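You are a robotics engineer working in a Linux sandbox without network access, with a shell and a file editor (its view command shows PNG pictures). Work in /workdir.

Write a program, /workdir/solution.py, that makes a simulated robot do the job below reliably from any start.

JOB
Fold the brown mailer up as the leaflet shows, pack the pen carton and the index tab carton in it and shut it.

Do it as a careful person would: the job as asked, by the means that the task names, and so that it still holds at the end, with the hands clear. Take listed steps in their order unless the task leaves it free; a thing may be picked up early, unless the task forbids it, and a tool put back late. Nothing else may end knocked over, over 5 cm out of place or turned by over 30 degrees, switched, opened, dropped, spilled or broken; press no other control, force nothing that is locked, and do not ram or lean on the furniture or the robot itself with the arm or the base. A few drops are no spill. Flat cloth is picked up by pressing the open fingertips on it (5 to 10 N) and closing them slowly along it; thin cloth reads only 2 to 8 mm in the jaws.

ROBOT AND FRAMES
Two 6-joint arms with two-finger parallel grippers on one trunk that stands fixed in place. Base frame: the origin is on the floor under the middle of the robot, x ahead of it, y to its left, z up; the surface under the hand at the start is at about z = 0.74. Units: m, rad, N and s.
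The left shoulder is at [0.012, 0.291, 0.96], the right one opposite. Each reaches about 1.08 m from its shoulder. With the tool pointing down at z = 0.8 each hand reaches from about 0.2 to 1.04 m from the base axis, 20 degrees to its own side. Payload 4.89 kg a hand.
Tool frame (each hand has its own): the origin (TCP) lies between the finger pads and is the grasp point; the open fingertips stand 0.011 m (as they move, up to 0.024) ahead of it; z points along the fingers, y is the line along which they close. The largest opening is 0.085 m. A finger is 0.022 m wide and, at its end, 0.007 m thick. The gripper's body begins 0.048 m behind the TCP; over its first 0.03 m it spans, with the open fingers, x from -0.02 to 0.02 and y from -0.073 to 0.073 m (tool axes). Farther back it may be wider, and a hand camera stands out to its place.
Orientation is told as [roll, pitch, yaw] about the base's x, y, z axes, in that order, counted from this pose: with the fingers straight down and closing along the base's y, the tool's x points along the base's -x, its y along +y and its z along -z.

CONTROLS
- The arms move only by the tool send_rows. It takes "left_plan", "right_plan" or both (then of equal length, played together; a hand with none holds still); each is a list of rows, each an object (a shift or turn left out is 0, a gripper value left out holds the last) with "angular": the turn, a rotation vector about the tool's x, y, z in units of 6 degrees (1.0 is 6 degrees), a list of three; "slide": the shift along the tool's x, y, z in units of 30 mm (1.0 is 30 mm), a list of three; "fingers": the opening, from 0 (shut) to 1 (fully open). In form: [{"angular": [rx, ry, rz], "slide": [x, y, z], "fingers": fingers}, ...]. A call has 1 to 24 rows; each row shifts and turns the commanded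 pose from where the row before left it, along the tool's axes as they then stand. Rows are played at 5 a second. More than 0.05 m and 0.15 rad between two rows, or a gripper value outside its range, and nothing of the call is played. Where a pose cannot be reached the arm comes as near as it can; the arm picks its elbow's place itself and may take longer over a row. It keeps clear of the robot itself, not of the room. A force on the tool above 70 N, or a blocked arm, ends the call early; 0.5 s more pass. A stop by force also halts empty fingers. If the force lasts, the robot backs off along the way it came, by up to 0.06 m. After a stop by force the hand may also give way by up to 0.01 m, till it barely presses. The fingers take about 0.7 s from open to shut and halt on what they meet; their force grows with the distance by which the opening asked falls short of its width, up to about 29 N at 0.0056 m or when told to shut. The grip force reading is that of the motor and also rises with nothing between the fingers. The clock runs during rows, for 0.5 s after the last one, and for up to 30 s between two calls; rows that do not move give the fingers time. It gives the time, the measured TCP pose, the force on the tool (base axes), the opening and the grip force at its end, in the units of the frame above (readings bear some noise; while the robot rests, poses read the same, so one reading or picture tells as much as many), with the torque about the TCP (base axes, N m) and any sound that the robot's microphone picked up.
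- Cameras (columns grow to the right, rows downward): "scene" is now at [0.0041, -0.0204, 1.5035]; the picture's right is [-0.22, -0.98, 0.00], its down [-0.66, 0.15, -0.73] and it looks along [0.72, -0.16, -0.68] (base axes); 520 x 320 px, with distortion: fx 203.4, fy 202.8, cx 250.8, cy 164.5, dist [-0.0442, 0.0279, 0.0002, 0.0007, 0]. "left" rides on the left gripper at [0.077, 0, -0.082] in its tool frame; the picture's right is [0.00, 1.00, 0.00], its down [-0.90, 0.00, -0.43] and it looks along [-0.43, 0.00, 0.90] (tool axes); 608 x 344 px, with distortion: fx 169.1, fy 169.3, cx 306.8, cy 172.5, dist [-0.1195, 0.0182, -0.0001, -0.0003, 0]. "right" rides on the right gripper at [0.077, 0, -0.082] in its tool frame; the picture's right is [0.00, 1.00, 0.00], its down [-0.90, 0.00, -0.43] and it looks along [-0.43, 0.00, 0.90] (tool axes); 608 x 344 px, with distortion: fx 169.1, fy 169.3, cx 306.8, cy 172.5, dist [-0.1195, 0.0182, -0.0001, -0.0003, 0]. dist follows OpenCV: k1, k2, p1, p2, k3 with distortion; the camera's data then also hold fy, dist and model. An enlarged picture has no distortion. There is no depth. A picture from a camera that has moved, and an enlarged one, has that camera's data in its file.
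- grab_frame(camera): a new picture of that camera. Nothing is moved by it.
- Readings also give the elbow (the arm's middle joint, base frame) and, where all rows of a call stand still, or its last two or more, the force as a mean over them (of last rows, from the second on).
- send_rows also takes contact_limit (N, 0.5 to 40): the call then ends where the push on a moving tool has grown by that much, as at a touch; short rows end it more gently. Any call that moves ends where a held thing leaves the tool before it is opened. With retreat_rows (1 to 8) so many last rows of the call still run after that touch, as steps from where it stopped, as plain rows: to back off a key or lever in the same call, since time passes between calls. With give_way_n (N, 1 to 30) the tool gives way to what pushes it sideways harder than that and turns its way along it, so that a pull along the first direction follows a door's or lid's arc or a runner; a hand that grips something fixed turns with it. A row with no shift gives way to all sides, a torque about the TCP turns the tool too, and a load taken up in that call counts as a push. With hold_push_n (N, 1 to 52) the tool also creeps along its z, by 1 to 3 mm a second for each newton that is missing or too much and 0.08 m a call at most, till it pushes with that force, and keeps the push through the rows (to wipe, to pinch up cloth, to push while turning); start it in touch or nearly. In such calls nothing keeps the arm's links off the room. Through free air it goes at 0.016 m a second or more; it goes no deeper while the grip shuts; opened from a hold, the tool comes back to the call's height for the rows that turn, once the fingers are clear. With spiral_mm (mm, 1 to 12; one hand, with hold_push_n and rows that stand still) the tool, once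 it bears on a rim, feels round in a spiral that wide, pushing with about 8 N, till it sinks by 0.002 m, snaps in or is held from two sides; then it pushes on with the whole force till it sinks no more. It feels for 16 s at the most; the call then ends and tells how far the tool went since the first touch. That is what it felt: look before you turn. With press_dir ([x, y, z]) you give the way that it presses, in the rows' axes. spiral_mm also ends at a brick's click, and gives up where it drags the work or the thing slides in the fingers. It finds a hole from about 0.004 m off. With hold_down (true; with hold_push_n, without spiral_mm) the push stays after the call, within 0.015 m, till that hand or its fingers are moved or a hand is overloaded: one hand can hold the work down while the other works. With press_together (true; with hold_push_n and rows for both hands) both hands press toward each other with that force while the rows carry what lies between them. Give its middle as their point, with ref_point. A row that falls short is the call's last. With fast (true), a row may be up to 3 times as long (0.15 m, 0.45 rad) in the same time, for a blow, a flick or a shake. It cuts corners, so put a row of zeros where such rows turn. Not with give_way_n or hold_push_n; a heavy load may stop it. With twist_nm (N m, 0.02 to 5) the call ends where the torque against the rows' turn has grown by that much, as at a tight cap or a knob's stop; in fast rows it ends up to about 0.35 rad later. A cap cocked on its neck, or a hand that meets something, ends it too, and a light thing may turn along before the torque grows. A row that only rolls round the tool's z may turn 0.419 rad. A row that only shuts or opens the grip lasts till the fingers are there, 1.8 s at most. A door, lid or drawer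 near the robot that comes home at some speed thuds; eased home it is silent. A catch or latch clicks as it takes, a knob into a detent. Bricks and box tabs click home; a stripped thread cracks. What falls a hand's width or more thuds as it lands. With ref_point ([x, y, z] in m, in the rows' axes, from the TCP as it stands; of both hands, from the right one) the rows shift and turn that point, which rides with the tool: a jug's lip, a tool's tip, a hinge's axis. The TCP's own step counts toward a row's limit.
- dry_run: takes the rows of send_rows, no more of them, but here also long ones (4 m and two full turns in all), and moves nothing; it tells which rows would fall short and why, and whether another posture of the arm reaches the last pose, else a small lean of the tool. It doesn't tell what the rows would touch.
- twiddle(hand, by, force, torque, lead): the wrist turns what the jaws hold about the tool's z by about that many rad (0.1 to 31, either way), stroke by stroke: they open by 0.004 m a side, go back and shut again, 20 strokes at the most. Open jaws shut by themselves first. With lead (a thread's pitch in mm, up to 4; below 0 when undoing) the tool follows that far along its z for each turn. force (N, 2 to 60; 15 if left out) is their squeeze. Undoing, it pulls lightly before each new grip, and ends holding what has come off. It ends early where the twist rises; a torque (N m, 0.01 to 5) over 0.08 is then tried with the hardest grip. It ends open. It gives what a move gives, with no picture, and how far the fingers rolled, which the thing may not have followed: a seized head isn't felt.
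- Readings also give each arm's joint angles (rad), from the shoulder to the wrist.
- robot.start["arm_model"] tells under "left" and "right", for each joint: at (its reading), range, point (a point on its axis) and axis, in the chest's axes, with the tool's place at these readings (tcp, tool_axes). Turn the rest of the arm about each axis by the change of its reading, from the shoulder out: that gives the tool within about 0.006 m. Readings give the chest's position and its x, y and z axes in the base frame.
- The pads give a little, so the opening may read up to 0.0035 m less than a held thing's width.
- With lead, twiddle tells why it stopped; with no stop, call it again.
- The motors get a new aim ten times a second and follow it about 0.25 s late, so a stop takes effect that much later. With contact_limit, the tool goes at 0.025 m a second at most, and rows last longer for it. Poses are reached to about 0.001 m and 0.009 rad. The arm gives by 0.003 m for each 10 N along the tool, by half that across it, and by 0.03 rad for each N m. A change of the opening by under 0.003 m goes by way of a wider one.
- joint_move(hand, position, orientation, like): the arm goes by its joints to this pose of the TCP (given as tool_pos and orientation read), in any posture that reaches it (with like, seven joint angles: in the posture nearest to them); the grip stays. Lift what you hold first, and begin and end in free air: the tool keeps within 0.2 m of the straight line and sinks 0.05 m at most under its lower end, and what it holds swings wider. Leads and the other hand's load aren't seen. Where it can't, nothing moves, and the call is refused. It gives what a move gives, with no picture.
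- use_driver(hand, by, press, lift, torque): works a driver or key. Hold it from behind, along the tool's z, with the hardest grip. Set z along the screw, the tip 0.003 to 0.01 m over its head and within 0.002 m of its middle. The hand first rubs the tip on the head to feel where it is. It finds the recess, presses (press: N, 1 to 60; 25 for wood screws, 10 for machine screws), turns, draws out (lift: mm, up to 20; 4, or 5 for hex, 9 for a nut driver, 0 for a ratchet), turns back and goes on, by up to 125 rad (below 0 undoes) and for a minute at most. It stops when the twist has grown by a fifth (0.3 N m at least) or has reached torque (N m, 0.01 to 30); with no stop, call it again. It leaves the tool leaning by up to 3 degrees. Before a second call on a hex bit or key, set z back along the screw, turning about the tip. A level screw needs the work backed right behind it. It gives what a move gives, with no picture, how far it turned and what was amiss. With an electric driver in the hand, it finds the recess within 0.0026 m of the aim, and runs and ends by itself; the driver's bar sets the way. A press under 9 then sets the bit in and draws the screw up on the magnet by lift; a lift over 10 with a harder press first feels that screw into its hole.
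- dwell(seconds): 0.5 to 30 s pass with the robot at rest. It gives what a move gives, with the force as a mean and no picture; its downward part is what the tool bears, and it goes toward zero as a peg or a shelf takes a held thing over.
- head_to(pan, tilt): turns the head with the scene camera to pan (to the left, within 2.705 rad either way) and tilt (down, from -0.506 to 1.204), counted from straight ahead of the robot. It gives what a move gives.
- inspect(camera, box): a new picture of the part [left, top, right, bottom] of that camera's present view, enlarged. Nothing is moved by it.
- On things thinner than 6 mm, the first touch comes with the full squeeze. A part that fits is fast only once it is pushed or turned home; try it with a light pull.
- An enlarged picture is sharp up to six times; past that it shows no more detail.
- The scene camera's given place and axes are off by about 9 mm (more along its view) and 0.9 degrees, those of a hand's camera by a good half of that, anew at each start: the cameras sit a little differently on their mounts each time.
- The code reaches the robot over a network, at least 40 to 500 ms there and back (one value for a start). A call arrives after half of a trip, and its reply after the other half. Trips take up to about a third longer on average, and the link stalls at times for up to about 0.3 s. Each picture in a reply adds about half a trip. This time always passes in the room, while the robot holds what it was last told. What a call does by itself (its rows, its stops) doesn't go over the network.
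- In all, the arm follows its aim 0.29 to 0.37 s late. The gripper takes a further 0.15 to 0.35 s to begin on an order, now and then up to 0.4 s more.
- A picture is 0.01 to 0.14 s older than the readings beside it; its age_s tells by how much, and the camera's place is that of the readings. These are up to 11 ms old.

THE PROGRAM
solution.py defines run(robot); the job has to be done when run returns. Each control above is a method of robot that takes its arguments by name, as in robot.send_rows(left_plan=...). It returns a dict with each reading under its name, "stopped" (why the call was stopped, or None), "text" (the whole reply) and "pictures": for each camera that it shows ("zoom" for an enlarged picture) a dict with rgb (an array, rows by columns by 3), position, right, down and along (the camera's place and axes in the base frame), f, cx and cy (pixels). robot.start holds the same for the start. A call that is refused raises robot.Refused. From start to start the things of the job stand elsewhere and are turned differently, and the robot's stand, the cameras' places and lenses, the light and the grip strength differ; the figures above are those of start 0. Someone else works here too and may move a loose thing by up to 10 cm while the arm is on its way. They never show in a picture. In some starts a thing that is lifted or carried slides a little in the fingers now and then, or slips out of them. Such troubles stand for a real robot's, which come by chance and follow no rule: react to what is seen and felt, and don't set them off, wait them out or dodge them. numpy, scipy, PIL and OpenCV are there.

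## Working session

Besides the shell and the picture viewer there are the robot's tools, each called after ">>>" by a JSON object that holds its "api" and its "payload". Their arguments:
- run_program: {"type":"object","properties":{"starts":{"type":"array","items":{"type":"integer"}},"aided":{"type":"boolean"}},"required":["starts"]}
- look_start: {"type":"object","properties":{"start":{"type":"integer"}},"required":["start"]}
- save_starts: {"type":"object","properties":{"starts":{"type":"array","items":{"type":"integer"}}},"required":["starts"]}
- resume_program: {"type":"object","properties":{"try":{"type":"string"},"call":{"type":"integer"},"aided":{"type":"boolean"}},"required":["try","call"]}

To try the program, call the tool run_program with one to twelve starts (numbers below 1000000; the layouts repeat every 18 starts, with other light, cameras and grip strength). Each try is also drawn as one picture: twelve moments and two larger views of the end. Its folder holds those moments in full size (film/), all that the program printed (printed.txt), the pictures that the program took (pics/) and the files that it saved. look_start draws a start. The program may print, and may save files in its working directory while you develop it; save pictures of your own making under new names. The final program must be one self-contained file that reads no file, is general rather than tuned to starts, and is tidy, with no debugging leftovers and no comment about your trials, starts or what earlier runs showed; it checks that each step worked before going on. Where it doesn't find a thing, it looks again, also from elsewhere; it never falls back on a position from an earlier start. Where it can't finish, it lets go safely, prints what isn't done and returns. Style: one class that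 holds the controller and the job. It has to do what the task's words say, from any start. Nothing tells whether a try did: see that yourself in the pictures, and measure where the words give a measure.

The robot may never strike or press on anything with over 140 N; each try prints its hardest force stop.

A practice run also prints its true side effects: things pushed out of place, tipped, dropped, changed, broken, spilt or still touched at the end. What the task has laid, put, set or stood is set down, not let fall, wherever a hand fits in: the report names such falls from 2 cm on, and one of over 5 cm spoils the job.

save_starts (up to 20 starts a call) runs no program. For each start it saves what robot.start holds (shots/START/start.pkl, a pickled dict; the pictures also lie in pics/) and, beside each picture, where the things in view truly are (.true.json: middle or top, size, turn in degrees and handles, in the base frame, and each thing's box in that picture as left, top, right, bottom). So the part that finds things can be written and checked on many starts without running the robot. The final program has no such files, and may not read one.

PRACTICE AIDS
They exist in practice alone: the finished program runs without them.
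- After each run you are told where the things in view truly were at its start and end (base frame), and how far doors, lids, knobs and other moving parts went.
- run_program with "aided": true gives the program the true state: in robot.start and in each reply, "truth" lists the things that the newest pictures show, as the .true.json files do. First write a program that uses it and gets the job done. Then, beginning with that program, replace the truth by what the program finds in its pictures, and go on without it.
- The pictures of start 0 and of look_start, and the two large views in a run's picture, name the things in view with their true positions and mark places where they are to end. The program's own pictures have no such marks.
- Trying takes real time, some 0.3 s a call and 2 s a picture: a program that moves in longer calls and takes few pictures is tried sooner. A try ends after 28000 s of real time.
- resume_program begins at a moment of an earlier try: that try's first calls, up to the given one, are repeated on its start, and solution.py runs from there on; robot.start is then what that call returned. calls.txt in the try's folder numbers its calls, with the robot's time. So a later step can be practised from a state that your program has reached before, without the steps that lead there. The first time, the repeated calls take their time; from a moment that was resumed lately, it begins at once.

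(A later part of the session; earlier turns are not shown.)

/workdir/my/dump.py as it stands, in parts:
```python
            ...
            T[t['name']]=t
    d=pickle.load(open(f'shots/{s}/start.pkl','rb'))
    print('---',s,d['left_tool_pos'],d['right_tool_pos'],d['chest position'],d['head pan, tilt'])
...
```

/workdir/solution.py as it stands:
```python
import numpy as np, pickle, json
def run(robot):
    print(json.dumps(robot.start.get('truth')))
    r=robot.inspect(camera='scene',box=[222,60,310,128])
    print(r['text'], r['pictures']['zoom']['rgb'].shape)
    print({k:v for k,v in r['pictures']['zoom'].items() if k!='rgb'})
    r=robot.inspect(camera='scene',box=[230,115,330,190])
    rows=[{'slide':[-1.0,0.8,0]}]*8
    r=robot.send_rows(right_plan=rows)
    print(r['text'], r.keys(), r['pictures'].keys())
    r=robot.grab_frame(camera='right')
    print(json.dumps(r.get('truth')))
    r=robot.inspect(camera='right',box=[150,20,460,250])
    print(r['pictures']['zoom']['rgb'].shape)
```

View /workdir/runs/002_start2/film.png

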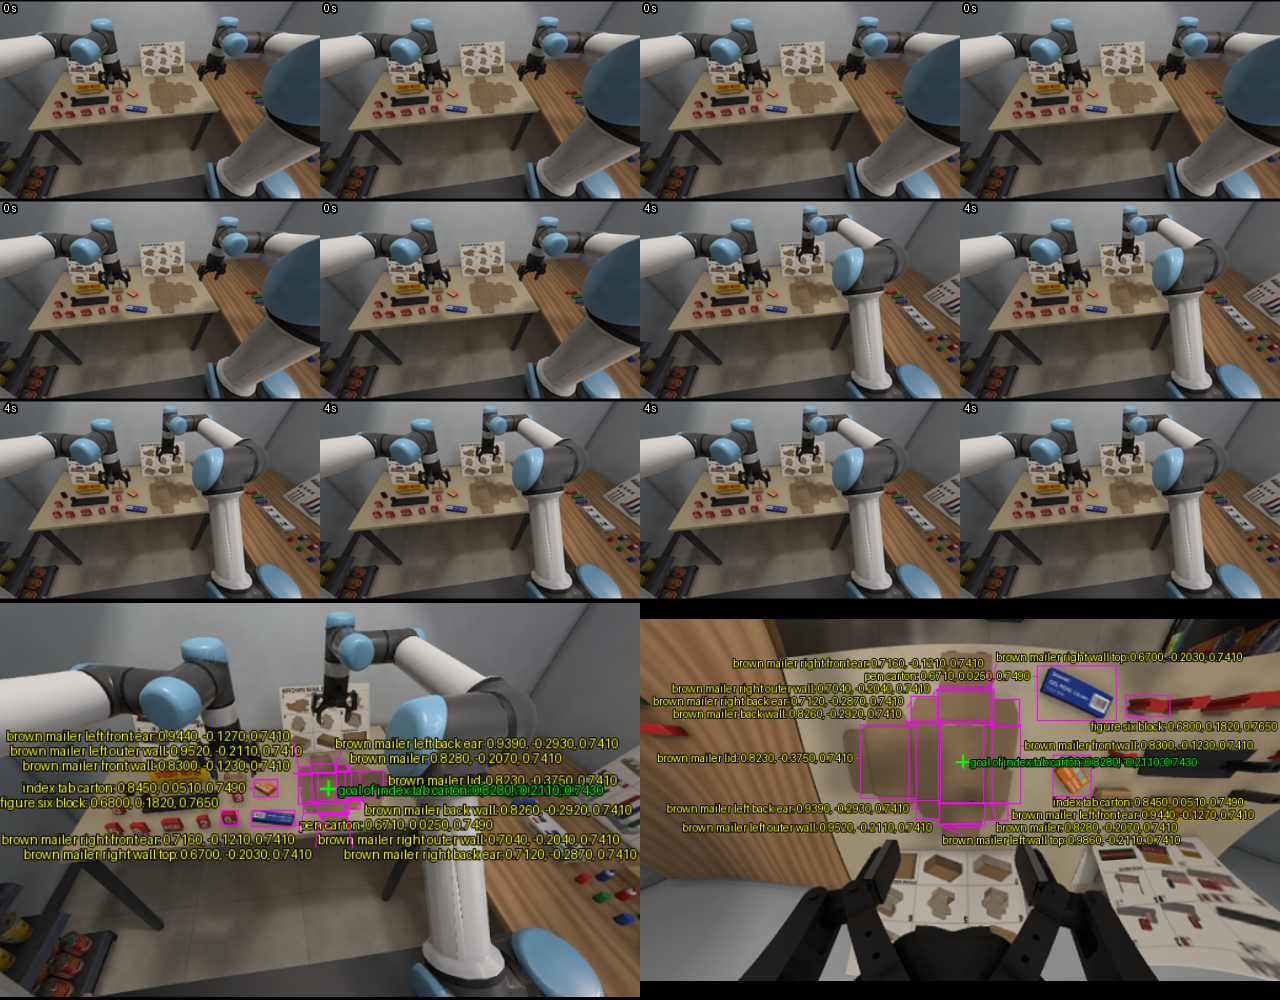

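```bash
cd /workdir; python3 -c "
import cv2
a=cv2.imread('runs/002_start2/pics/001_zoom.png'); cv2.imwrite('my/a.png',cv2.resize(a,None,fx=3,fy=3,interpolation=cv2.INTER_CUBIC))
a=cv2.imread('runs/002_start2/pics/005_zoom.png'); cv2.imwrite('my/b.png',cv2.resize(a,None,fx=2.5,fy=2.5,interpolation=cv2.INTER_CUBIC))
"
```

```text
(no output)
```

View /workdir/my/a.png

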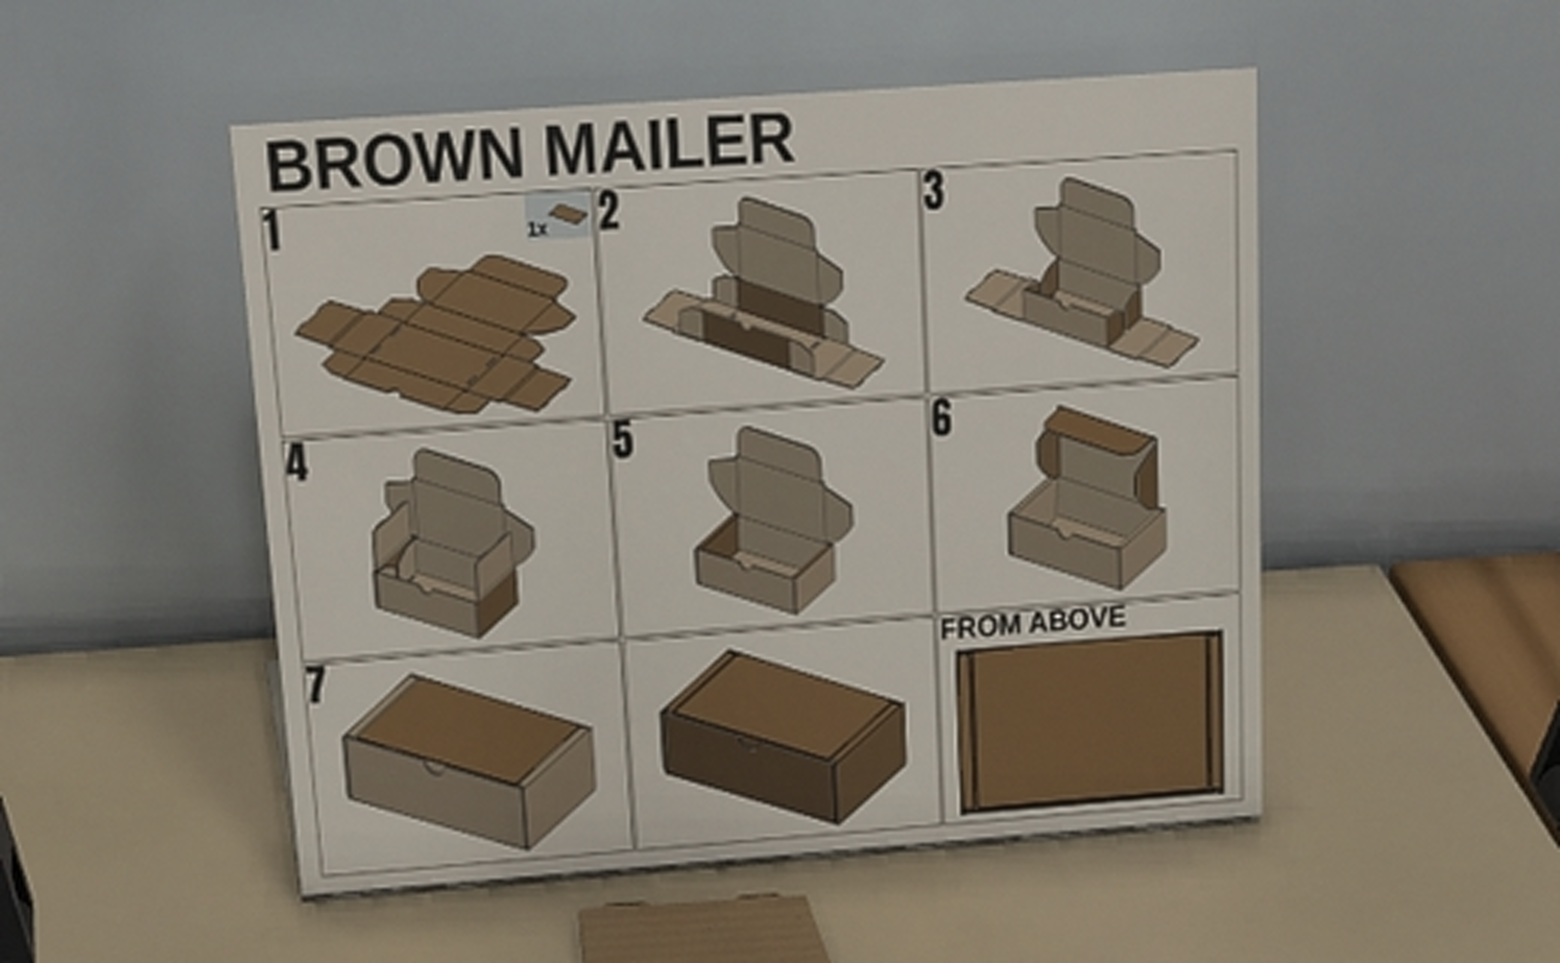

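View /workdir/my/b.png

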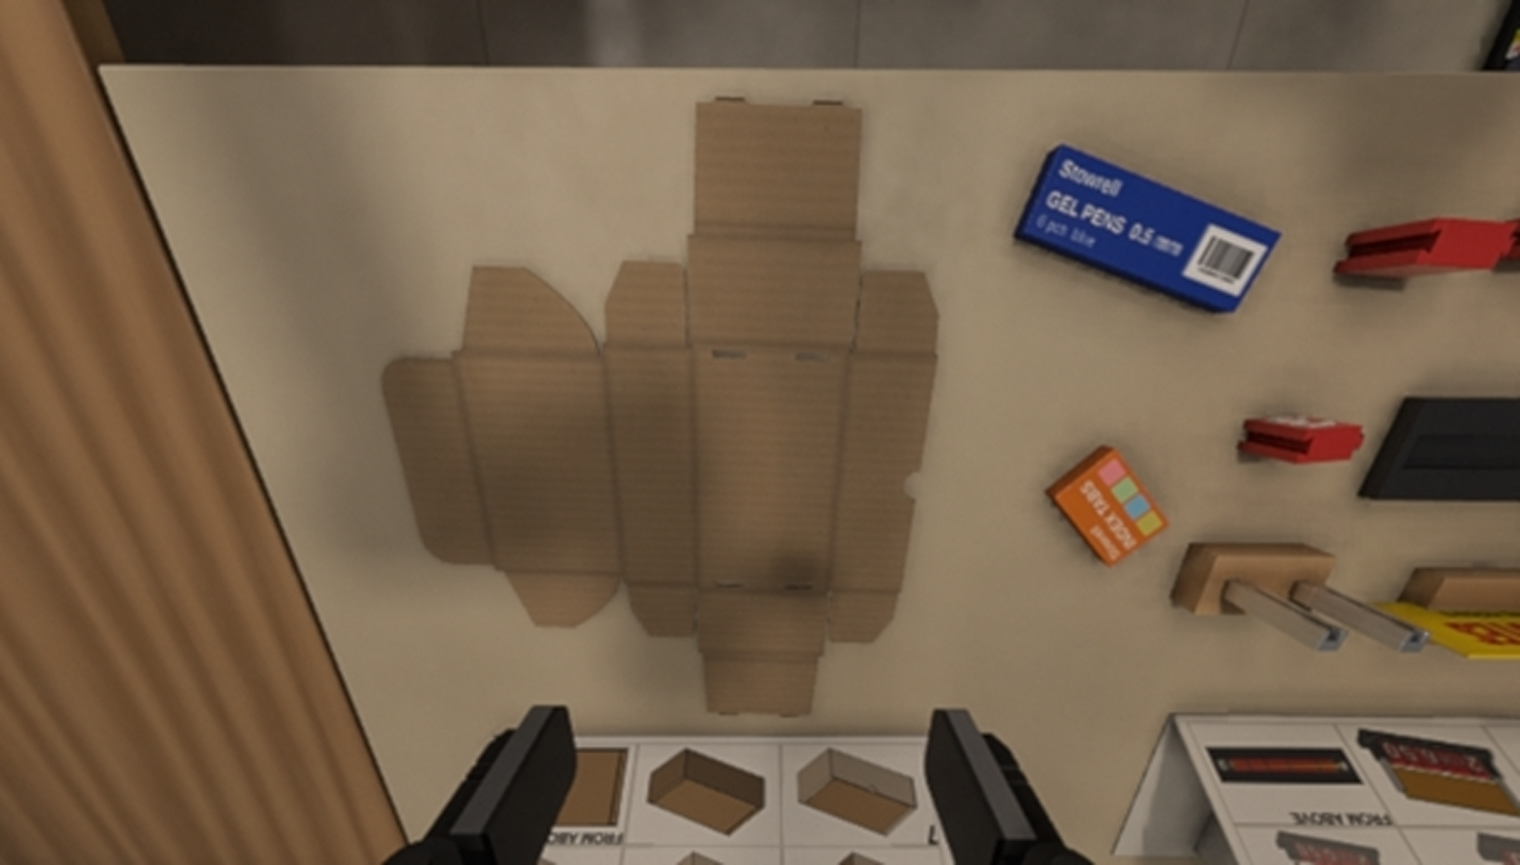

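```bash
cd /workdir; cat > my/lib.py <<'E'
import numpy as np, pickle, json, cv2, time
from scipy.spatial.transform import Rotation as Rot, Slerp
np.set_printoptions(precision=4,suppress=True,linewidth=200)
R0=np.diag([-1.,1.,-1.])
def rv(v): return Rot.from_rotvec(np.asarray(v,float)).as_matrix()
def rz(a): return rv([0,0,a])
def ry(a): return rv([0,a,0])
def rx(a): return rv([a,0,0])
D=np.radians
def unit(v):
    v=np.asarray(v,float); return v/np.linalg.norm(v)
def frame(z,x=None,y=None):
    z=unit(z)
    if x is not None:
        x=unit(np.asarray(x,float)-z*np.dot(x,z)); y=np.cross(z,x)
    else:
        y=unit(np.asarray(y,float)-z*np.dot(y,z)); x=np.cross(y,z)
    return np.column_stack([x,y,z])
class Bot:
    def __init__(s,robot):
        s.r=robot; s.last=robot.start; s.cmd={}; s.n=0; s.T={}
        for h in ('left','right'): s.sync(h)
        s.note(robot.start)
    def note(s,r):
        for t in r.get('truth',[]): s.T[t['name']]=t
        return r
    def meas(s,h):
        return np.array(s.last[h+'_tool_pos'],float), Rot.from_euler('xyz',s.last[h+'_orientation']).as_matrix()@R0
    def sync(s,h): s.cmd[h]=s.meas(h)
    def F(s,h): return np.array(s.last[h+'_force'])
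    def interp(s,h,way,step,astep):
        p,R=s.cmd[h]; out=[]
        for w in way:
            q=p if w[0] is None else np.asarray(w[0],float); Q=R if len(w)<2 or w[1] is None else w[1]; g=w[2] if len(w)>2 else None
            d=Rot.from_matrix(R.T@Q).as_rotvec()
            n=int(max(1,np.ceil(np.linalg.norm(q-p)/step-1e-6),np.ceil(np.linalg.norm(d)/astep-1e-6)))
            for i in range(1,n+1): out.append((p+(q-p)*i/n,R@rv(d*i/n),g))
            p,R=q,Q
        return out
    def go(s,left=None,right=None,step=0.035,astep=0.14,**kw):
        P={h:s.interp(h,w,step,astep) for h,w in (('left',left),('right',right)) if w}
        n=max(len(v) for v in P.values())
        for h in P: P[h]+= [P[h][-1]]*(n-len(P[h]))
        for i in range(0,n,24):
            a={}
            for h in P:
                rows=[]; p,R=s.cmd[h]
                for q,Q,g in P[h][i:i+24]:
                    row={'slide':(R.T@(q-p)/0.03).tolist(),'angular':(Rot.from_matrix(R.T@Q).as_rotvec()/D(6)).tolist()}
                    if g is not None: row['fingers']=float(np.clip(g/0.085,0,1))
                    rows.append(row); p,R=q,Q
                s.cmd[h]=(p,R); a[h+'_plan']=rows
            s.last=s.note(s.r.send_rows(**a,**kw)); s.n+=1
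            if s.last['stopped']:
                print('  stopped:',s.last['stopped'])
                for h in P: s.sync(h)
                return s.last['stopped']
    def mv(s,h,*way,**kw): return s.go(**{h:list(way)},**kw)
    def st(s,h,tag=''):
        p,R=s.meas(h); c,C=s.cmd[h]
        print(f'[{s.n} t={s.last["time_s"]}]',tag,h,'p',p,'err mm',np.round((p-c)*1e3,1),'rot',np.round(np.degrees(Rot.from_matrix(R@C.T).as_rotvec()),1),'F',s.last[h+'_force'],'w',s.last[h+'_gripper_width'],s.last.get('sound',''))
    def pic(s,c):
        s.n+=1; return s.note(s.r.grab_frame(camera=c))['pictures'][c]
    def zoom(s,c,box):
        s.n+=1; return s.note(s.r.inspect(camera=c,box=[int(b) for b in box]))['pictures']['zoom']
    def dwell(s,t):
        s.n+=1; s.last=s.note(s.r.dwell(seconds=t))
    def ang(s,tag=''):
        print('   ANG',tag,{k.replace('brown mailer ',''):t['now'] for k,t in s.T.items() if 'now' in t and abs(t['now'])>0.4}, s.T['brown mailer']['centre'],s.T['brown mailer']['yaw'],s.T['brown mailer']['tilt'])
E
cat > my/e1.py <<'E'
def run(robot):
    b=Bot(robot); t0=time.time()
    # camera straight down over the blank
    Rc=frame([-0.43,0,-0.9],y=[0,1,0])
    b.mv('right',([0.86,-0.29,0.95],Rc)); b.st('right')
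    b.pic('right')
    for box in ([150,10,330,112],[280,10,460,112],[150,100,330,202],[280,100,460,202],[150,180,330,282],[280,180,460,282]): b.zoom('right',box)
    b.mv('right',([0.6,-0.25,1.05],R0,0.085)); b.st('right')
    b.mv('left',([0.6,0.10,1.06],frame([0,-0.9,0.43],y=[1,0,0]))); b.st('left')
    b.pic('left'); b.zoom('left',[200,100,420,224])
    b.mv('right',(None,None,0)); b.zoom('left',[200,100,420,224])
    b.mv('right',(None,rz(D(90))@R0,0)); b.zoom('left',[200,100,420,224]);b.zoom('left',[250,150,360,212]); b.st('right')
    b.mv('right',(None,None,0.04)); b.zoom('left',[250,150,360,212]); b.st('right')
    b.mv('right',(None,None,0.085)); b.zoom('left',[250,150,360,212]); b.st('right')
    print(time.time()-t0)
E
cat my/lib.py my/e1.py > solution.py
```

```text
(no output)
```

>>> {"api": "run_program", "payload": {"starts": [2], "aided": true}}

```text
start 2: the program ran to its end; ended at 19 s after 21 calls; force stops 0; side effects: none; picture: runs/003_start2/film.png
truly, at the start (base frame, m): brown mailer middle [0.828, -0.207, 0.741], turned 178.0 degrees; pen carton middle [0.671, 0.025, 0.749], turned 74.0 degrees; brown mailer inside top [0.828, -0.211, 0.743], turned 178.0 degrees; index tab carton middle [0.845, 0.051, 0.749], turned -134.0 degrees; figure six block middle [0.68, 0.182, 0.765], turned -93.0 degrees; brown mailer right lid wing middle [0.719, -0.372, 0.741], turned to 0.0 degrees (shut 90.0, open 0.0); brown mailer right back ear middle [0.712, -0.287, 0.741], turned to 0.0 degrees (shut 90.0, open 0.0); figure two block middle [0.67, 0.272, 0.765], turned -84.0 degrees; brown mailer right inner wall middle [0.637, -0.202, 0.741], turned to 0.0 degrees (shut 90.0, open 0.0); brown mailer right wall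 top middle [0.67, -0.203, 0.741], turned to 0.0 degrees (shut 90.0, open 0.0); figure three block middle [0.79, 0.157, 0.765], turned -85.0 degrees; brown mailer right outer wall middle [0.704, -0.204, 0.741], turned to -0.0 degrees (shut 90.0, open 0.0); brown mailer lid middle [0.823, -0.375, 0.741], turned to -0.0 degrees (shut 90.0, open 0.0); brown mailer tuck flap middle [0.821, -0.454, 0.741], turned to -0.0 degrees (shut 90.0, open 0.0); brown mailer back wall middle [0.826, -0.292, 0.741], turned to -0.0 degrees (shut 90.0, open 0.0); brown mailer right front ear middle [0.716, -0.121, 0.741], turned to -0.0 degrees (shut 90.0, open 0.0)
truly, at the end (base frame, m): brown mailer middle [0.828, -0.207, 0.741], turned 178.0 degrees; pen carton middle [0.671, 0.025, 0.749], turned 74.0 degrees; brown mailer inside top [0.828, -0.211, 0.743], turned 178.0 degrees; index tab carton middle [0.845, 0.051, 0.749], turned -134.0 degrees; brown mailer right inner wall middle [0.637, -0.202, 0.741], turned to 0.0 degrees (shut 90.0, open 0.0); figure six block middle [0.68, 0.182, 0.765], turned -93.0 degrees; brown mailer right wall top middle [0.67, -0.203, 0.741], turned to 0.0 degrees (shut 90.0, open 0.0); brown mailer right back ear middle [0.712, -0.287, 0.741], turned to 0.0 degrees (shut 90.0, open 0.0); brown mailer right outer wall middle [0.704, -0.204, 0.741], turned to -0.0 degrees (shut 90.0, open 0.0); figure two block middle [0.67, 0.272, 0.765], turned -84.0 degrees; brown mailer right lid wing middle [0.719, -0.372, 0.741], turned to 0.0 degrees (shut 90.0, open 0.0); figure three block middle [0.79, 0.157, 0.765], turned -85.0 degrees; brown mailer right front ear middle [0.716, -0.121, 0.741], turned to -0.0 degrees (shut 90.0, open 0.0); brown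 mailer back wall middle [0.826, -0.292, 0.741], turned to -0.0 degrees (shut 90.0, open 0.0); brown mailer lid middle [0.823, -0.375, 0.741], turned to -0.0 degrees (shut 90.0, open 0.0); word block middle [0.67, 0.382, 0.765], turned -92.0 degrees
truly, parts that move: brown mailer right lid wing turns from 90 (shut) to 0 (open) degrees: 0 at the start, 0 to 0 on the way, 0 at the end; brown mailer right back ear turns from 90 (shut) to 0 (open) degrees: 0 at the start, 0 to 0 on the way, 0 at the end; brown mailer right inner wall turns from 90 (shut) to 0 (open) degrees: 0 at the start, 0 to 0 on the way, 0 at the end; brown mailer right wall top turns from 90 (shut) to 0 (open) degrees: 0 at the start, 0 to 0 on the way, 0 at the end; brown mailer right outer wall turns from 90 (shut) to 0 (open) degrees: -0 at the start, -0 to -0 on the way, -0 at the end; brown mailer lid turns from 90 (shut) to 0 (open) degrees: -0 at the start, -0 to -0 on the way, -0 at the end; brown mailer tuck flap turns from 90 (shut) to 0 (open) degrees: -0 at the start, -0 to -0 on the way, -0 at the end; brown mailer back wall turns from 90 (shut) to 0 (open) degrees: -0 at the start, -0 to -0 on the way, -0 at the end
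[1 t=2.8]  right p [ 0.8338 -0.3005  0.9578] err mm [-26.2 -10.5   7.8] rot [-0.2 -2.6  0.1] F [-0.7, 1.3, 0.4] w 0.0855 
[9 t=6.3]  right p [ 0.569  -0.2614  1.0472] err mm [-31.  -11.4  -2.8] rot [ 0.1 -2.8  0. ] F [-0.1, 0.7, 0.3] w 0.0855 
[10 t=10.1]  left p [0.5923 0.098  1.0612] err mm [-7.7 -2.   1.2] rot [16.2 15.6 10.3] F [-0.4, 0.7, 0.4] w 0.0856 
[17 t=15.7]  right p [ 0.5696 -0.2611  1.0467] err mm [-30.4 -11.1  -3.3] rot [-0.1 -2.4 -0.1] F [-0.1, -0.2, 1.1] w 0.0001 
[19 t=17.6]  right p [ 0.5696 -0.2611  1.0467] err mm [-30.4 -11.1  -3.3] rot [-0.1 -2.4 -0.1] F [-0.6, 0.0, -0.5] w 0.0398 
[21 t=19.3]  right p [ 0.5696 -0.2611  1.0467] err mm [-30.4 -11.1  -3.3] rot [-0.1 -2.4 -0.1] F [0.3, 0.3, 0.0] w 0.0846 
16.537500381469727
```

```bash
cd /workdir; ls runs/*/pics | tail -40
```

```text
004_right.json
004_right.png
005_zoom.json
005_zoom.png

runs/003_start2/pics:
000_left.json
000_left.png
000_right.json
000_right.png
000_scene.json
000_scene.png
002_right.json
002_right.png
003_zoom.json
003_zoom.png
004_zoom.json
004_zoom.png
005_zoom.json
005_zoom.png
006_zoom.json
006_zoom.png
007_zoom.json
007_zoom.png
008_zoom.json
008_zoom.png
012_left.json
012_left.png
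013_zoom.json
013_zoom.png
016_zoom.json
016_zoom.png
018_zoom.json
018_zoom.png
019_zoom.json
019_zoom.png
022_zoom.json
022_zoom.png
024_zoom.json
024_zoom.png
```

```bash
cd /workdir; cat > my/mont.py <<'E'
import sys,cv2,numpy as np,glob
out,cols,sc=sys.argv[1],int(sys.argv[2]),float(sys.argv[3])
fs=sys.argv[4:]
ims=[]
for f in fs:
    a=cv2.imread(f); b=np.zeros((346,608,3),np.uint8)
    k=min(608/a.shape[1],346/a.shape[0])
    a=cv2.resize(a,(int(a.shape[1]*k),int(a.shape[0]*k)),interpolation=cv2.INTER_AREA if k<1 else cv2.INTER_CUBIC); b[:a.shape[0],:a.shape[1]]=a
    b=(255*(b/255.)**0.7).astype(np.uint8)
    b=cv2.resize(b,None,fx=sc,fy=sc,interpolation=cv2.INTER_AREA if sc<1 else cv2.INTER_CUBIC)
    cv2.putText(b,f.split('/')[-1][:-4],(3,12),0,0.45,(0,255,255),1); ims.append(b)
while len(ims)%cols: ims.append(ims[0]*0)
cv2.imwrite(out,np.vstack([np.hstack(ims[i:i+cols]) for i in range(0,len(ims),cols)]))
E
P=runs/003_start2/pics; python3 my/mont.py my/a.png 2 1.2 $P/002_right.png $P/012_left.png $P/013_zoom.png $P/016_zoom.png $P/018_zoom.png $P/019_zoom.png $P/022_zoom.png $P/024_zoom.png; cat runs/003_start2/calls.txt | head -30
```

```text
1 2.8 s send_rows
2 2.9 s grab_frame
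3 3.0 s inspect
4 3.1 s inspect
5 3.2 s inspect
6 3.3 s inspect
7 3.4 s inspect
8 3.5 s inspect
9 6.3 s send_rows
10 10.1 s send_rows
11 10.3 s grab_frame
12 10.4 s inspect
13 12.4 s send_rows
14 12.5 s inspect
15 15.7 s send_rows
16 15.7 s inspect
17 15.8 s inspect
18 17.6 s send_rows
19 17.7 s inspect
20 19.3 s send_rows
21 19.4 s inspect
```

View /workdir/my/a.png

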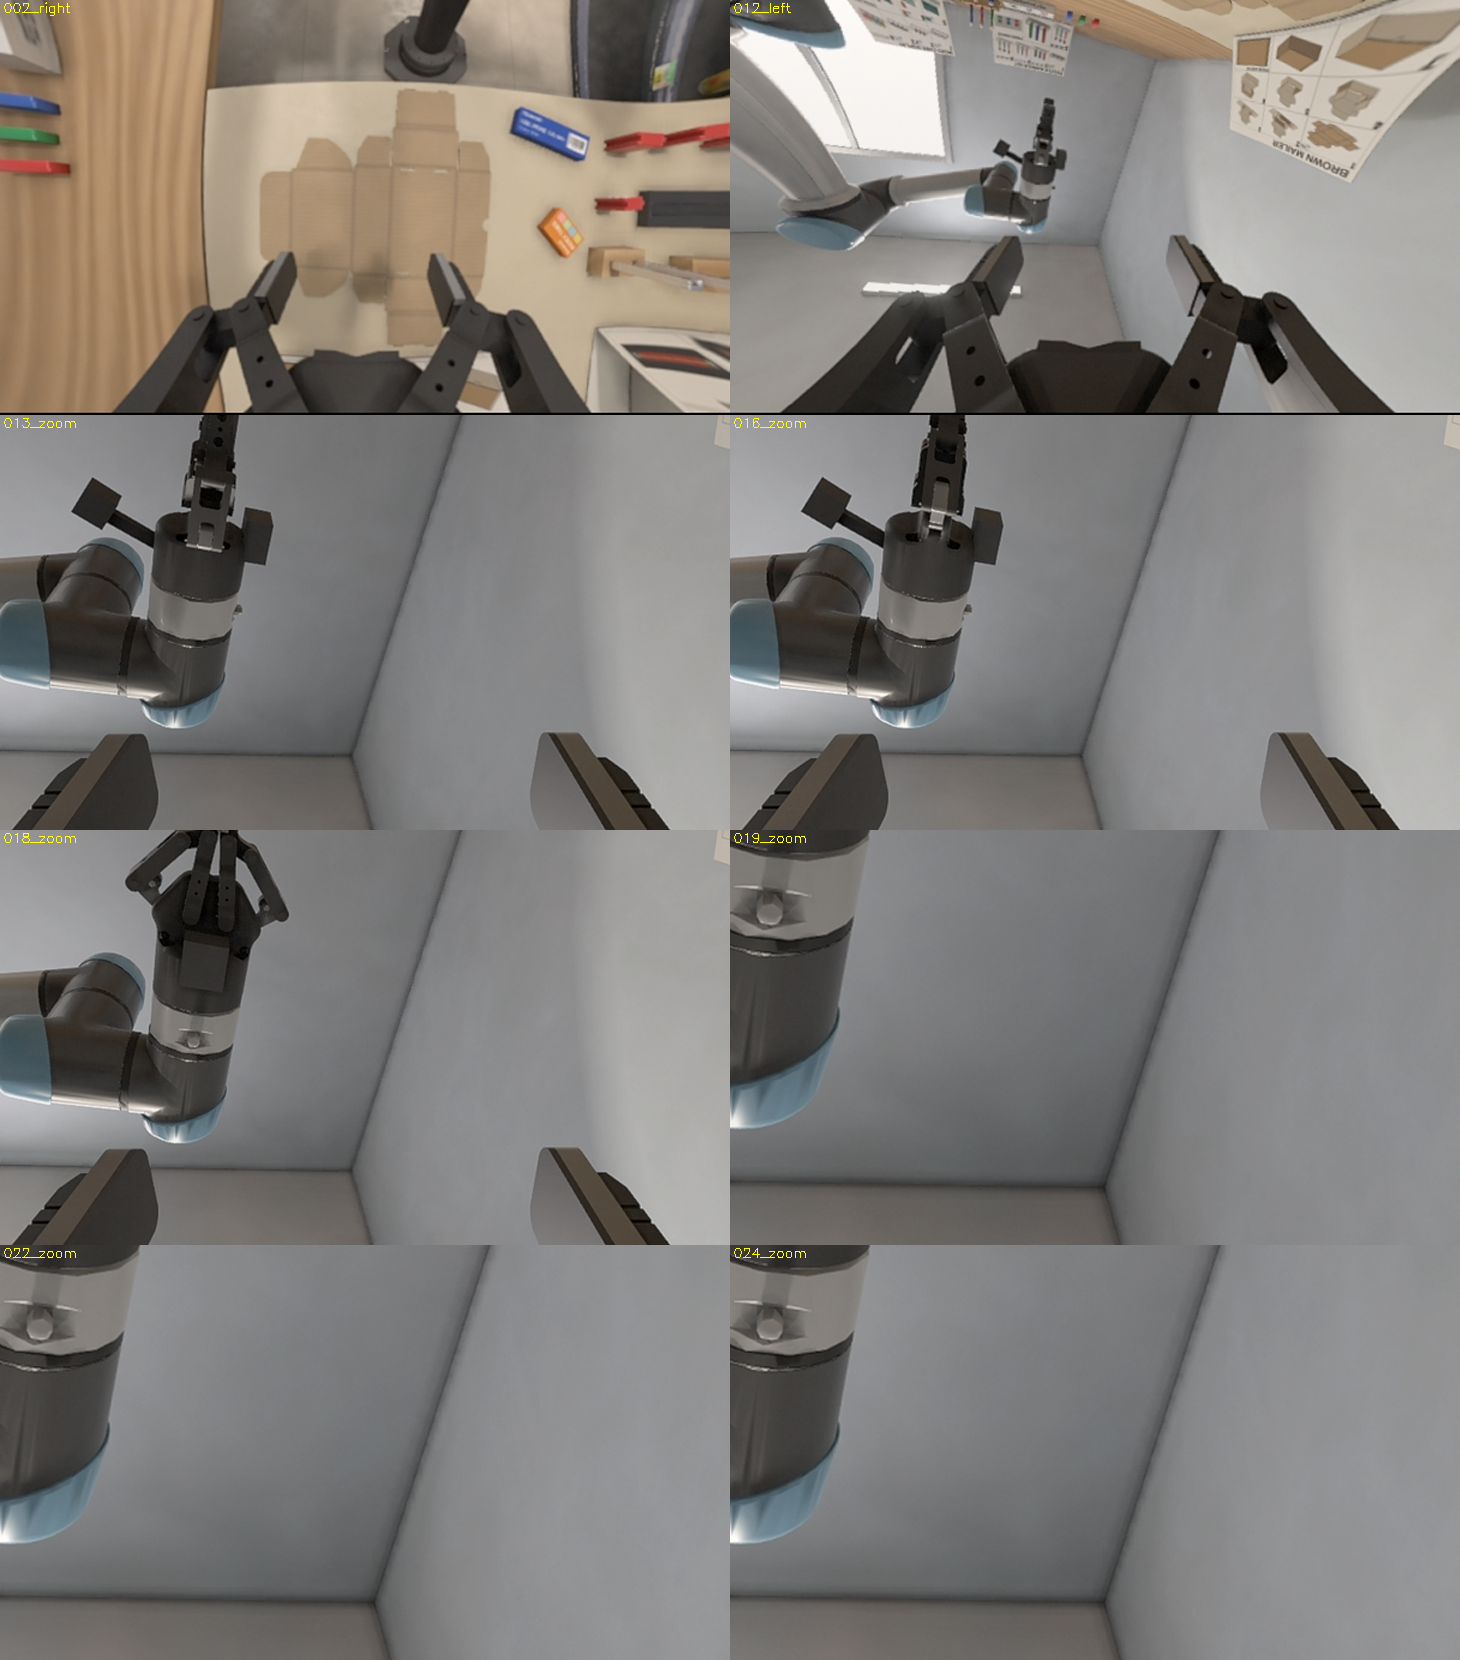

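```bash
cd /workdir; cat >> my/lib.py <<'E'
def ik(h,p,R):
    p=np.array(p,float)-[0,0,0.96]; R=R.copy()
    if h=='left':
        M=np.diag([1.,-1,1]); p=M@p; R=M@R@M
    z=R[:,2]; W=p-0.242*z-[0.06,-0.42,0]
    r=np.hypot(W[0],W[1]); q1=np.arctan2(W[1],W[0])-np.arcsin(0.134/r)
    er=np.array([np.cos(q1),np.sin(q1),0]); et=np.array([-er[1],er[0],0])
    d5=unit(np.cross(z,et)); q5=np.arccos(z@et)
    A=W-0.1*d5; a,c=A@er,A[2]; L=np.hypot(a,c)
    q3=np.arccos(np.clip((L*L-0.425**2-0.392**2)/(2*.425*.392),-1,1))
    q2=np.arctan2(a,c)-np.arctan2(.392*np.sin(q3),.425+.392*np.cos(q3))
    q4=q2+q3-np.arctan2(-d5[2],d5@er)
    q6=np.arctan2(R[:,1]@d5,-R[:,0]@d5)
    return np.array([q1,q2,0,q3,q4,q5,q6]),0.817-L
def project(c,P):
    P=np.asarray(P,float)-np.array(c['position']); z=P@np.array(c['along']); x=P@np.array(c['right'])/z; y=P@np.array(c['down'])/z
    if 'dist' in c:
        k1,k2,p1,p2,k3=c['dist']; r=x*x+y*y; g=1+k1*r+k2*r*r+k3*r**3
        x,y=x*g+2*p1*x*y+p2*(r+2*x*x),y*g+p1*(r+2*y*y)+2*p2*x*y
    return np.stack([c['f']*x+c['cx'],c.get('fy',c['f'])*y+c['cy']],-1)
def rectify(c,o,ex,ey,w,h):
    u,v=np.meshgrid(np.arange(w),np.arange(h)); P=np.array(o)+u[...,None]*np.array(ex)+v[...,None]*np.array(ey)
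    m=project(c,P).astype(np.float32); m[(P-np.array(c['position']))@np.array(c['along'])<0.01]=-9
    return cv2.remap(c['rgb'],m[...,0],m[...,1],cv2.INTER_CUBIC)
def loadpic(f):
    c=json.load(open(f[:-4]+'.json')); c['rgb']=cv2.imread(f)[:,:,::-1].copy(); return c
E
cat > my/t.py <<'E'
import sys; sys.path.insert(0,'my')
from lib import *
for s in (0,2):
    d=pickle.load(open(f'shots/{s}/start.pkl','rb'))
    for h in('left','right'): print(ik(h,d[h+'_tool_pos'],R0),d[h+'_joint angles'])
ims=[]
for s in range(18):
    d=pickle.load(open(f'shots/{s}/start.pkl','rb'))
    im=rectify(d['pictures']['scene'],[1.3,0.3,0.74],[0,-0.003,0],[-0.003,0,0],380,280)[:,:,::-1].copy()
    im=(255*(im/255.)**0.7).astype(np.uint8)
    for x in np.arange(0.5,1.3,0.1):
        for y in np.arange(-0.8,0.3,0.1): cv2.circle(im,(int(round((0.3-y)/.003)),int(round((1.3-x)/.003))),1,(0,255,0) if abs(y)>.01 and abs(x-.6)>.01 else (0,0,255))
    cv2.putText(im,str(s),(5,20),0,0.7,(0,255,255),2); ims.append(im)
ims+=[ims[0]*0]*2
cv2.imwrite('my/a.png',np.vstack([np.hstack(ims[i*4:i*4+4]) for i in range(5)]))
E
python3 my/t.py
```

```text
(array([0.3566, 0.4382, 0.    , 1.4083, 1.8466, 1.5708, 0.3566]), np.float64(0.19395236345264955)) [0.356, 0.438, 0.0, 1.408, 1.847, 1.571, 0.356]
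(array([-0.2587,  0.2182,  0.    ,  1.7247,  1.9429,  1.5708, -0.2587]), np.float64(0.2848372954792381)) [-0.258, 0.218, 0.0, 1.726, 1.943, 1.571, -0.258]
(array([0.3462, 0.2018, 0.    , 1.5521, 1.7539, 1.5708, 0.3462]), np.float64(0.2334546541014475)) [0.346, 0.202, 0.0, 1.552, 1.754, 1.571, 0.346]
(array([-0.2257,  0.0413,  0.    ,  1.7657,  1.807 ,  1.5708, -0.2257]), np.float64(0.2976238650575912)) [-0.225, 0.042, 0.0, 1.766, 1.808, 1.573, -0.225]
```

View /workdir/my/a.png

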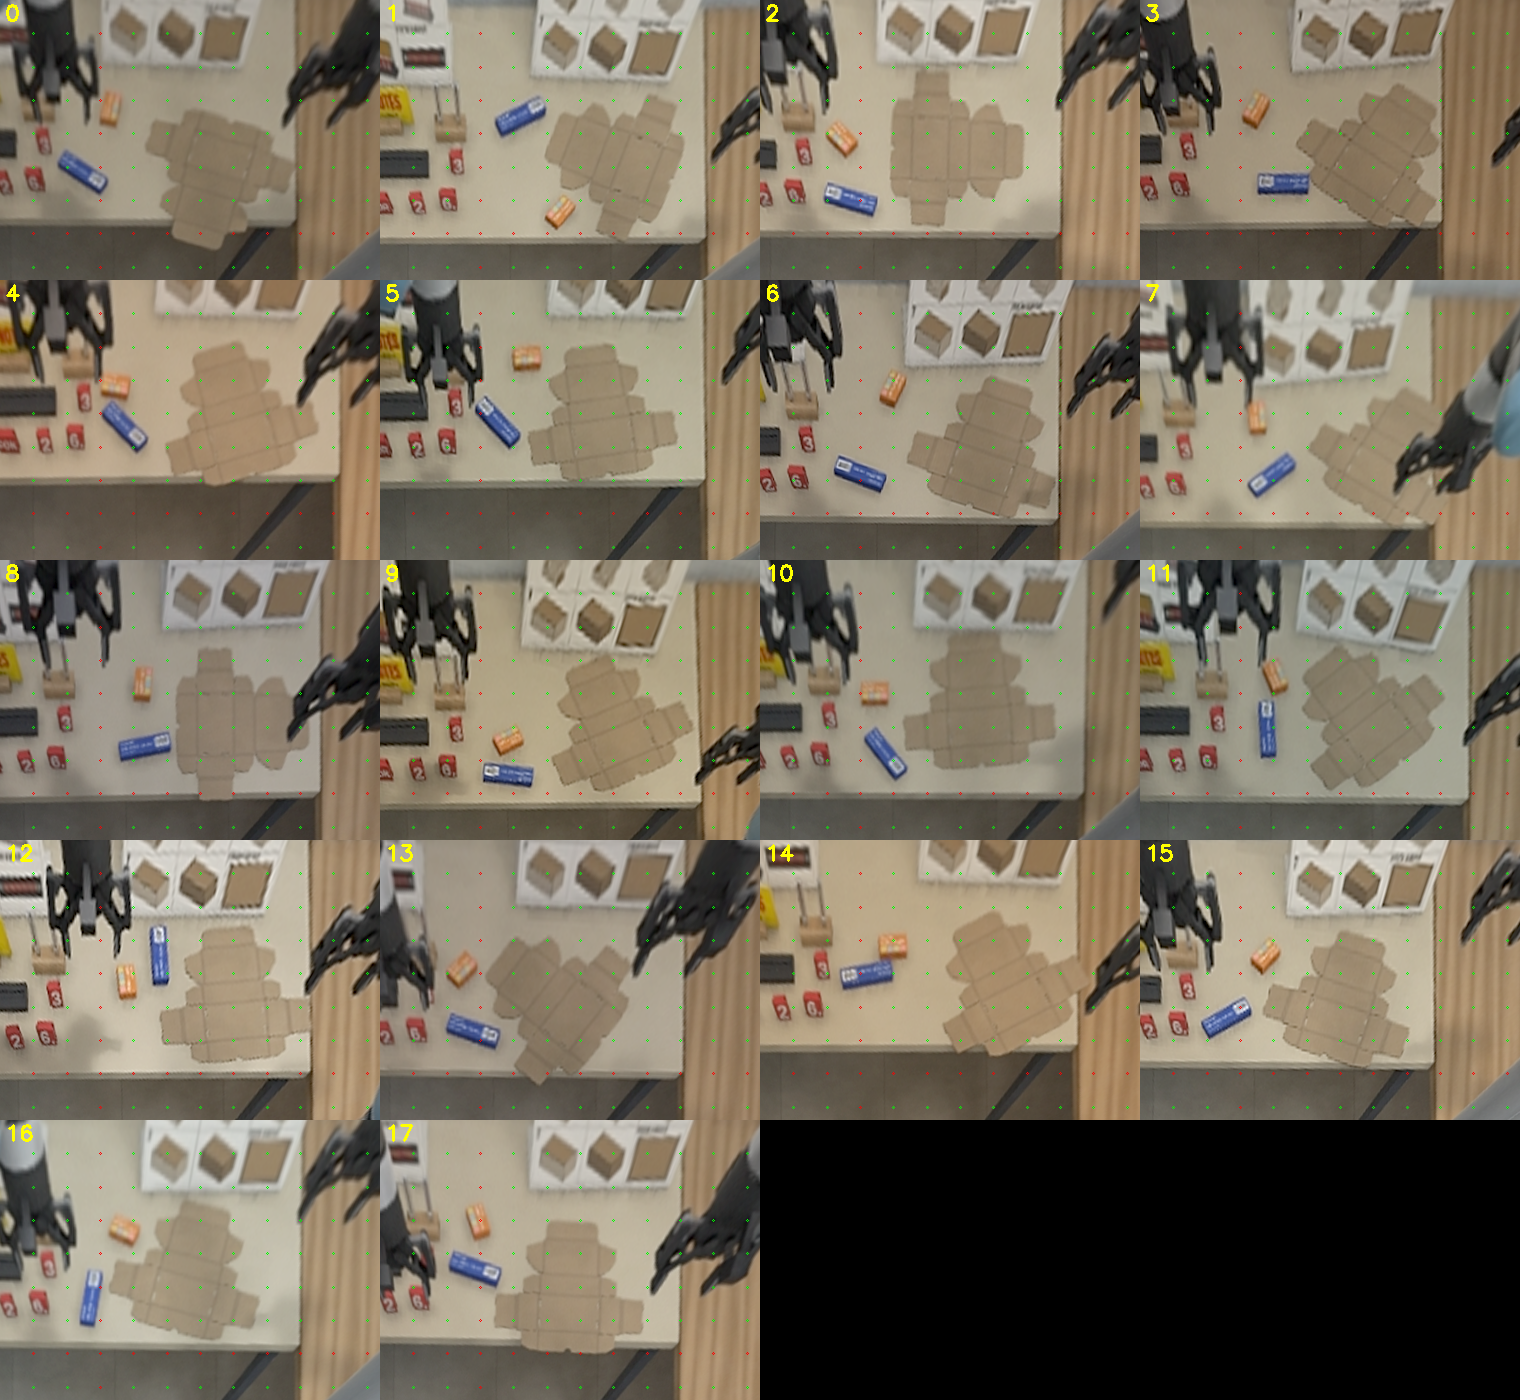

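```bash
cd /workdir; cat > my/t.py <<'E'
import sys; sys.path.insert(0,'my')
from lib import *
import collections
acc=collections.defaultdict(list)
for s in range(18):
    T={}
    for c in ['scene','right','left']:
        for t in json.load(open(f'shots/{s}/pics/000_{c}.true.json'))['things']: T[t['name']]=t
    m=T['brown mailer']; c=np.array(m['centre'])
    a=D(m['yaw'])
    for k in ('tuck flap','lid'):
        if 'brown mailer '+k in T:
            d=np.array(T['brown mailer '+k]['centre'])-c; a=np.arctan2(d[1],d[0])-np.pi/2; break
    for n,t in T.items():
        if 'pivot' in t: acc[n].append(np.r_[(rz(-a)@(t['pivot']-c))[:2],(rz(-a)@(t['centre']-c))[:2]]*1e3)
for n in sorted(acc): print(n,len(acc[n]),np.mean(acc[n],0).round(1),np.std(acc[n],0).round(1))
P='runs/003_start2/pics/'
R=rz(D(178.4)); k=0.0003
o=np.array([0.828,-0.207,0.743])+R@[-0.24,0.29,0]
out=np.zeros((1400,1600,3),np.uint8)
for i in range(3,9):
    c=loadpic(P+f'00{i}_zoom.png'); im=rectify(c,o,R@[k,0,0],R@[0,-k,0],1600,1400)
    m=cv2.erode((im.sum(2)>0).astype(np.uint8),np.ones((9,9)))>0; out[m]=im[m]
out=np.clip((out[:,:,::-1].astype(float)-30)*1.9,0,255).astype(np.uint8).copy()
for x in range(-220,221,20):
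    for y in range(-120,281,20): cv2.circle(out,(int((x+240)/.3),int((290-y)/.3)),2,(0,255,0) if x%100 or y%100 else (0,0,255),-1)
cv2.imwrite('my/a.png',out)
E
python3 my/t.py
```

```text
brown mailer back wall 7 [ 0.  53.7  0.1 84.5] [0.4 0.5 0.4 0.5]
brown mailer front wall 15 [ -0.1 -54.1  -0.1 -84.2] [0.5 0.3 0.5 0.4]
brown mailer left back ear 3 [ -90.    84.9 -114.    82.7] [0.6 0.8 0.5 0.9]
brown mailer left front ear 13 [ -90.1  -85.3 -113.7  -83.2] [0.5 0.6 0.6 0.7]
brown mailer left inner wall 9 [-161.1   -0.4 -191.1   -0.3] [0.3 0.8 0.3 1. ]
brown mailer left lid wing 2 [ -81.3  165.9 -103.7  167.9] [0.5 0.2 0.5 0.4]
brown mailer left outer wall 8 [ -93.3    0.2 -124.    -0.1] [0.4 0.5 0.3 0.9]
brown mailer left wall top 10 [-154.4   -0.3 -157.9   -0.3] [0.4 0.8 0.3 0.7]
brown mailer lid 4 [ -0.1 114.6   0.1 167.2] [0.1 0.2 0.1 0.5]
brown mailer right back ear 7 [ 89.9  84.9 113.7  82.8] [0.4 0.5 0.4 0.7]
brown mailer right front ear 15 [ 89.9 -85.3 113.8 -83.1] [0.5 0.5 0.6 0.6]
brown mailer right inner wall 9 [161.1  -0.1 191.   -0.1] [0.5 0.9 0.3 0.9]
brown mailer right lid wing 6 [ 81.9 165.6 104.3 167.7] [0.5 0.6 0.4 0.5]
brown mailer right outer wall 10 [ 93.1  -0.2 124.   -0.1] [0.3 0.8 0.4 1. ]
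brown mailer right wall top 9 [154.2   0.  157.9  -0. ] [0.4 0.8 0.5 0.9]
brown mailer tuck flap 2 [  0.2 219.5  -0.  246.5] [0.4 0.6 0.  0.6]
```

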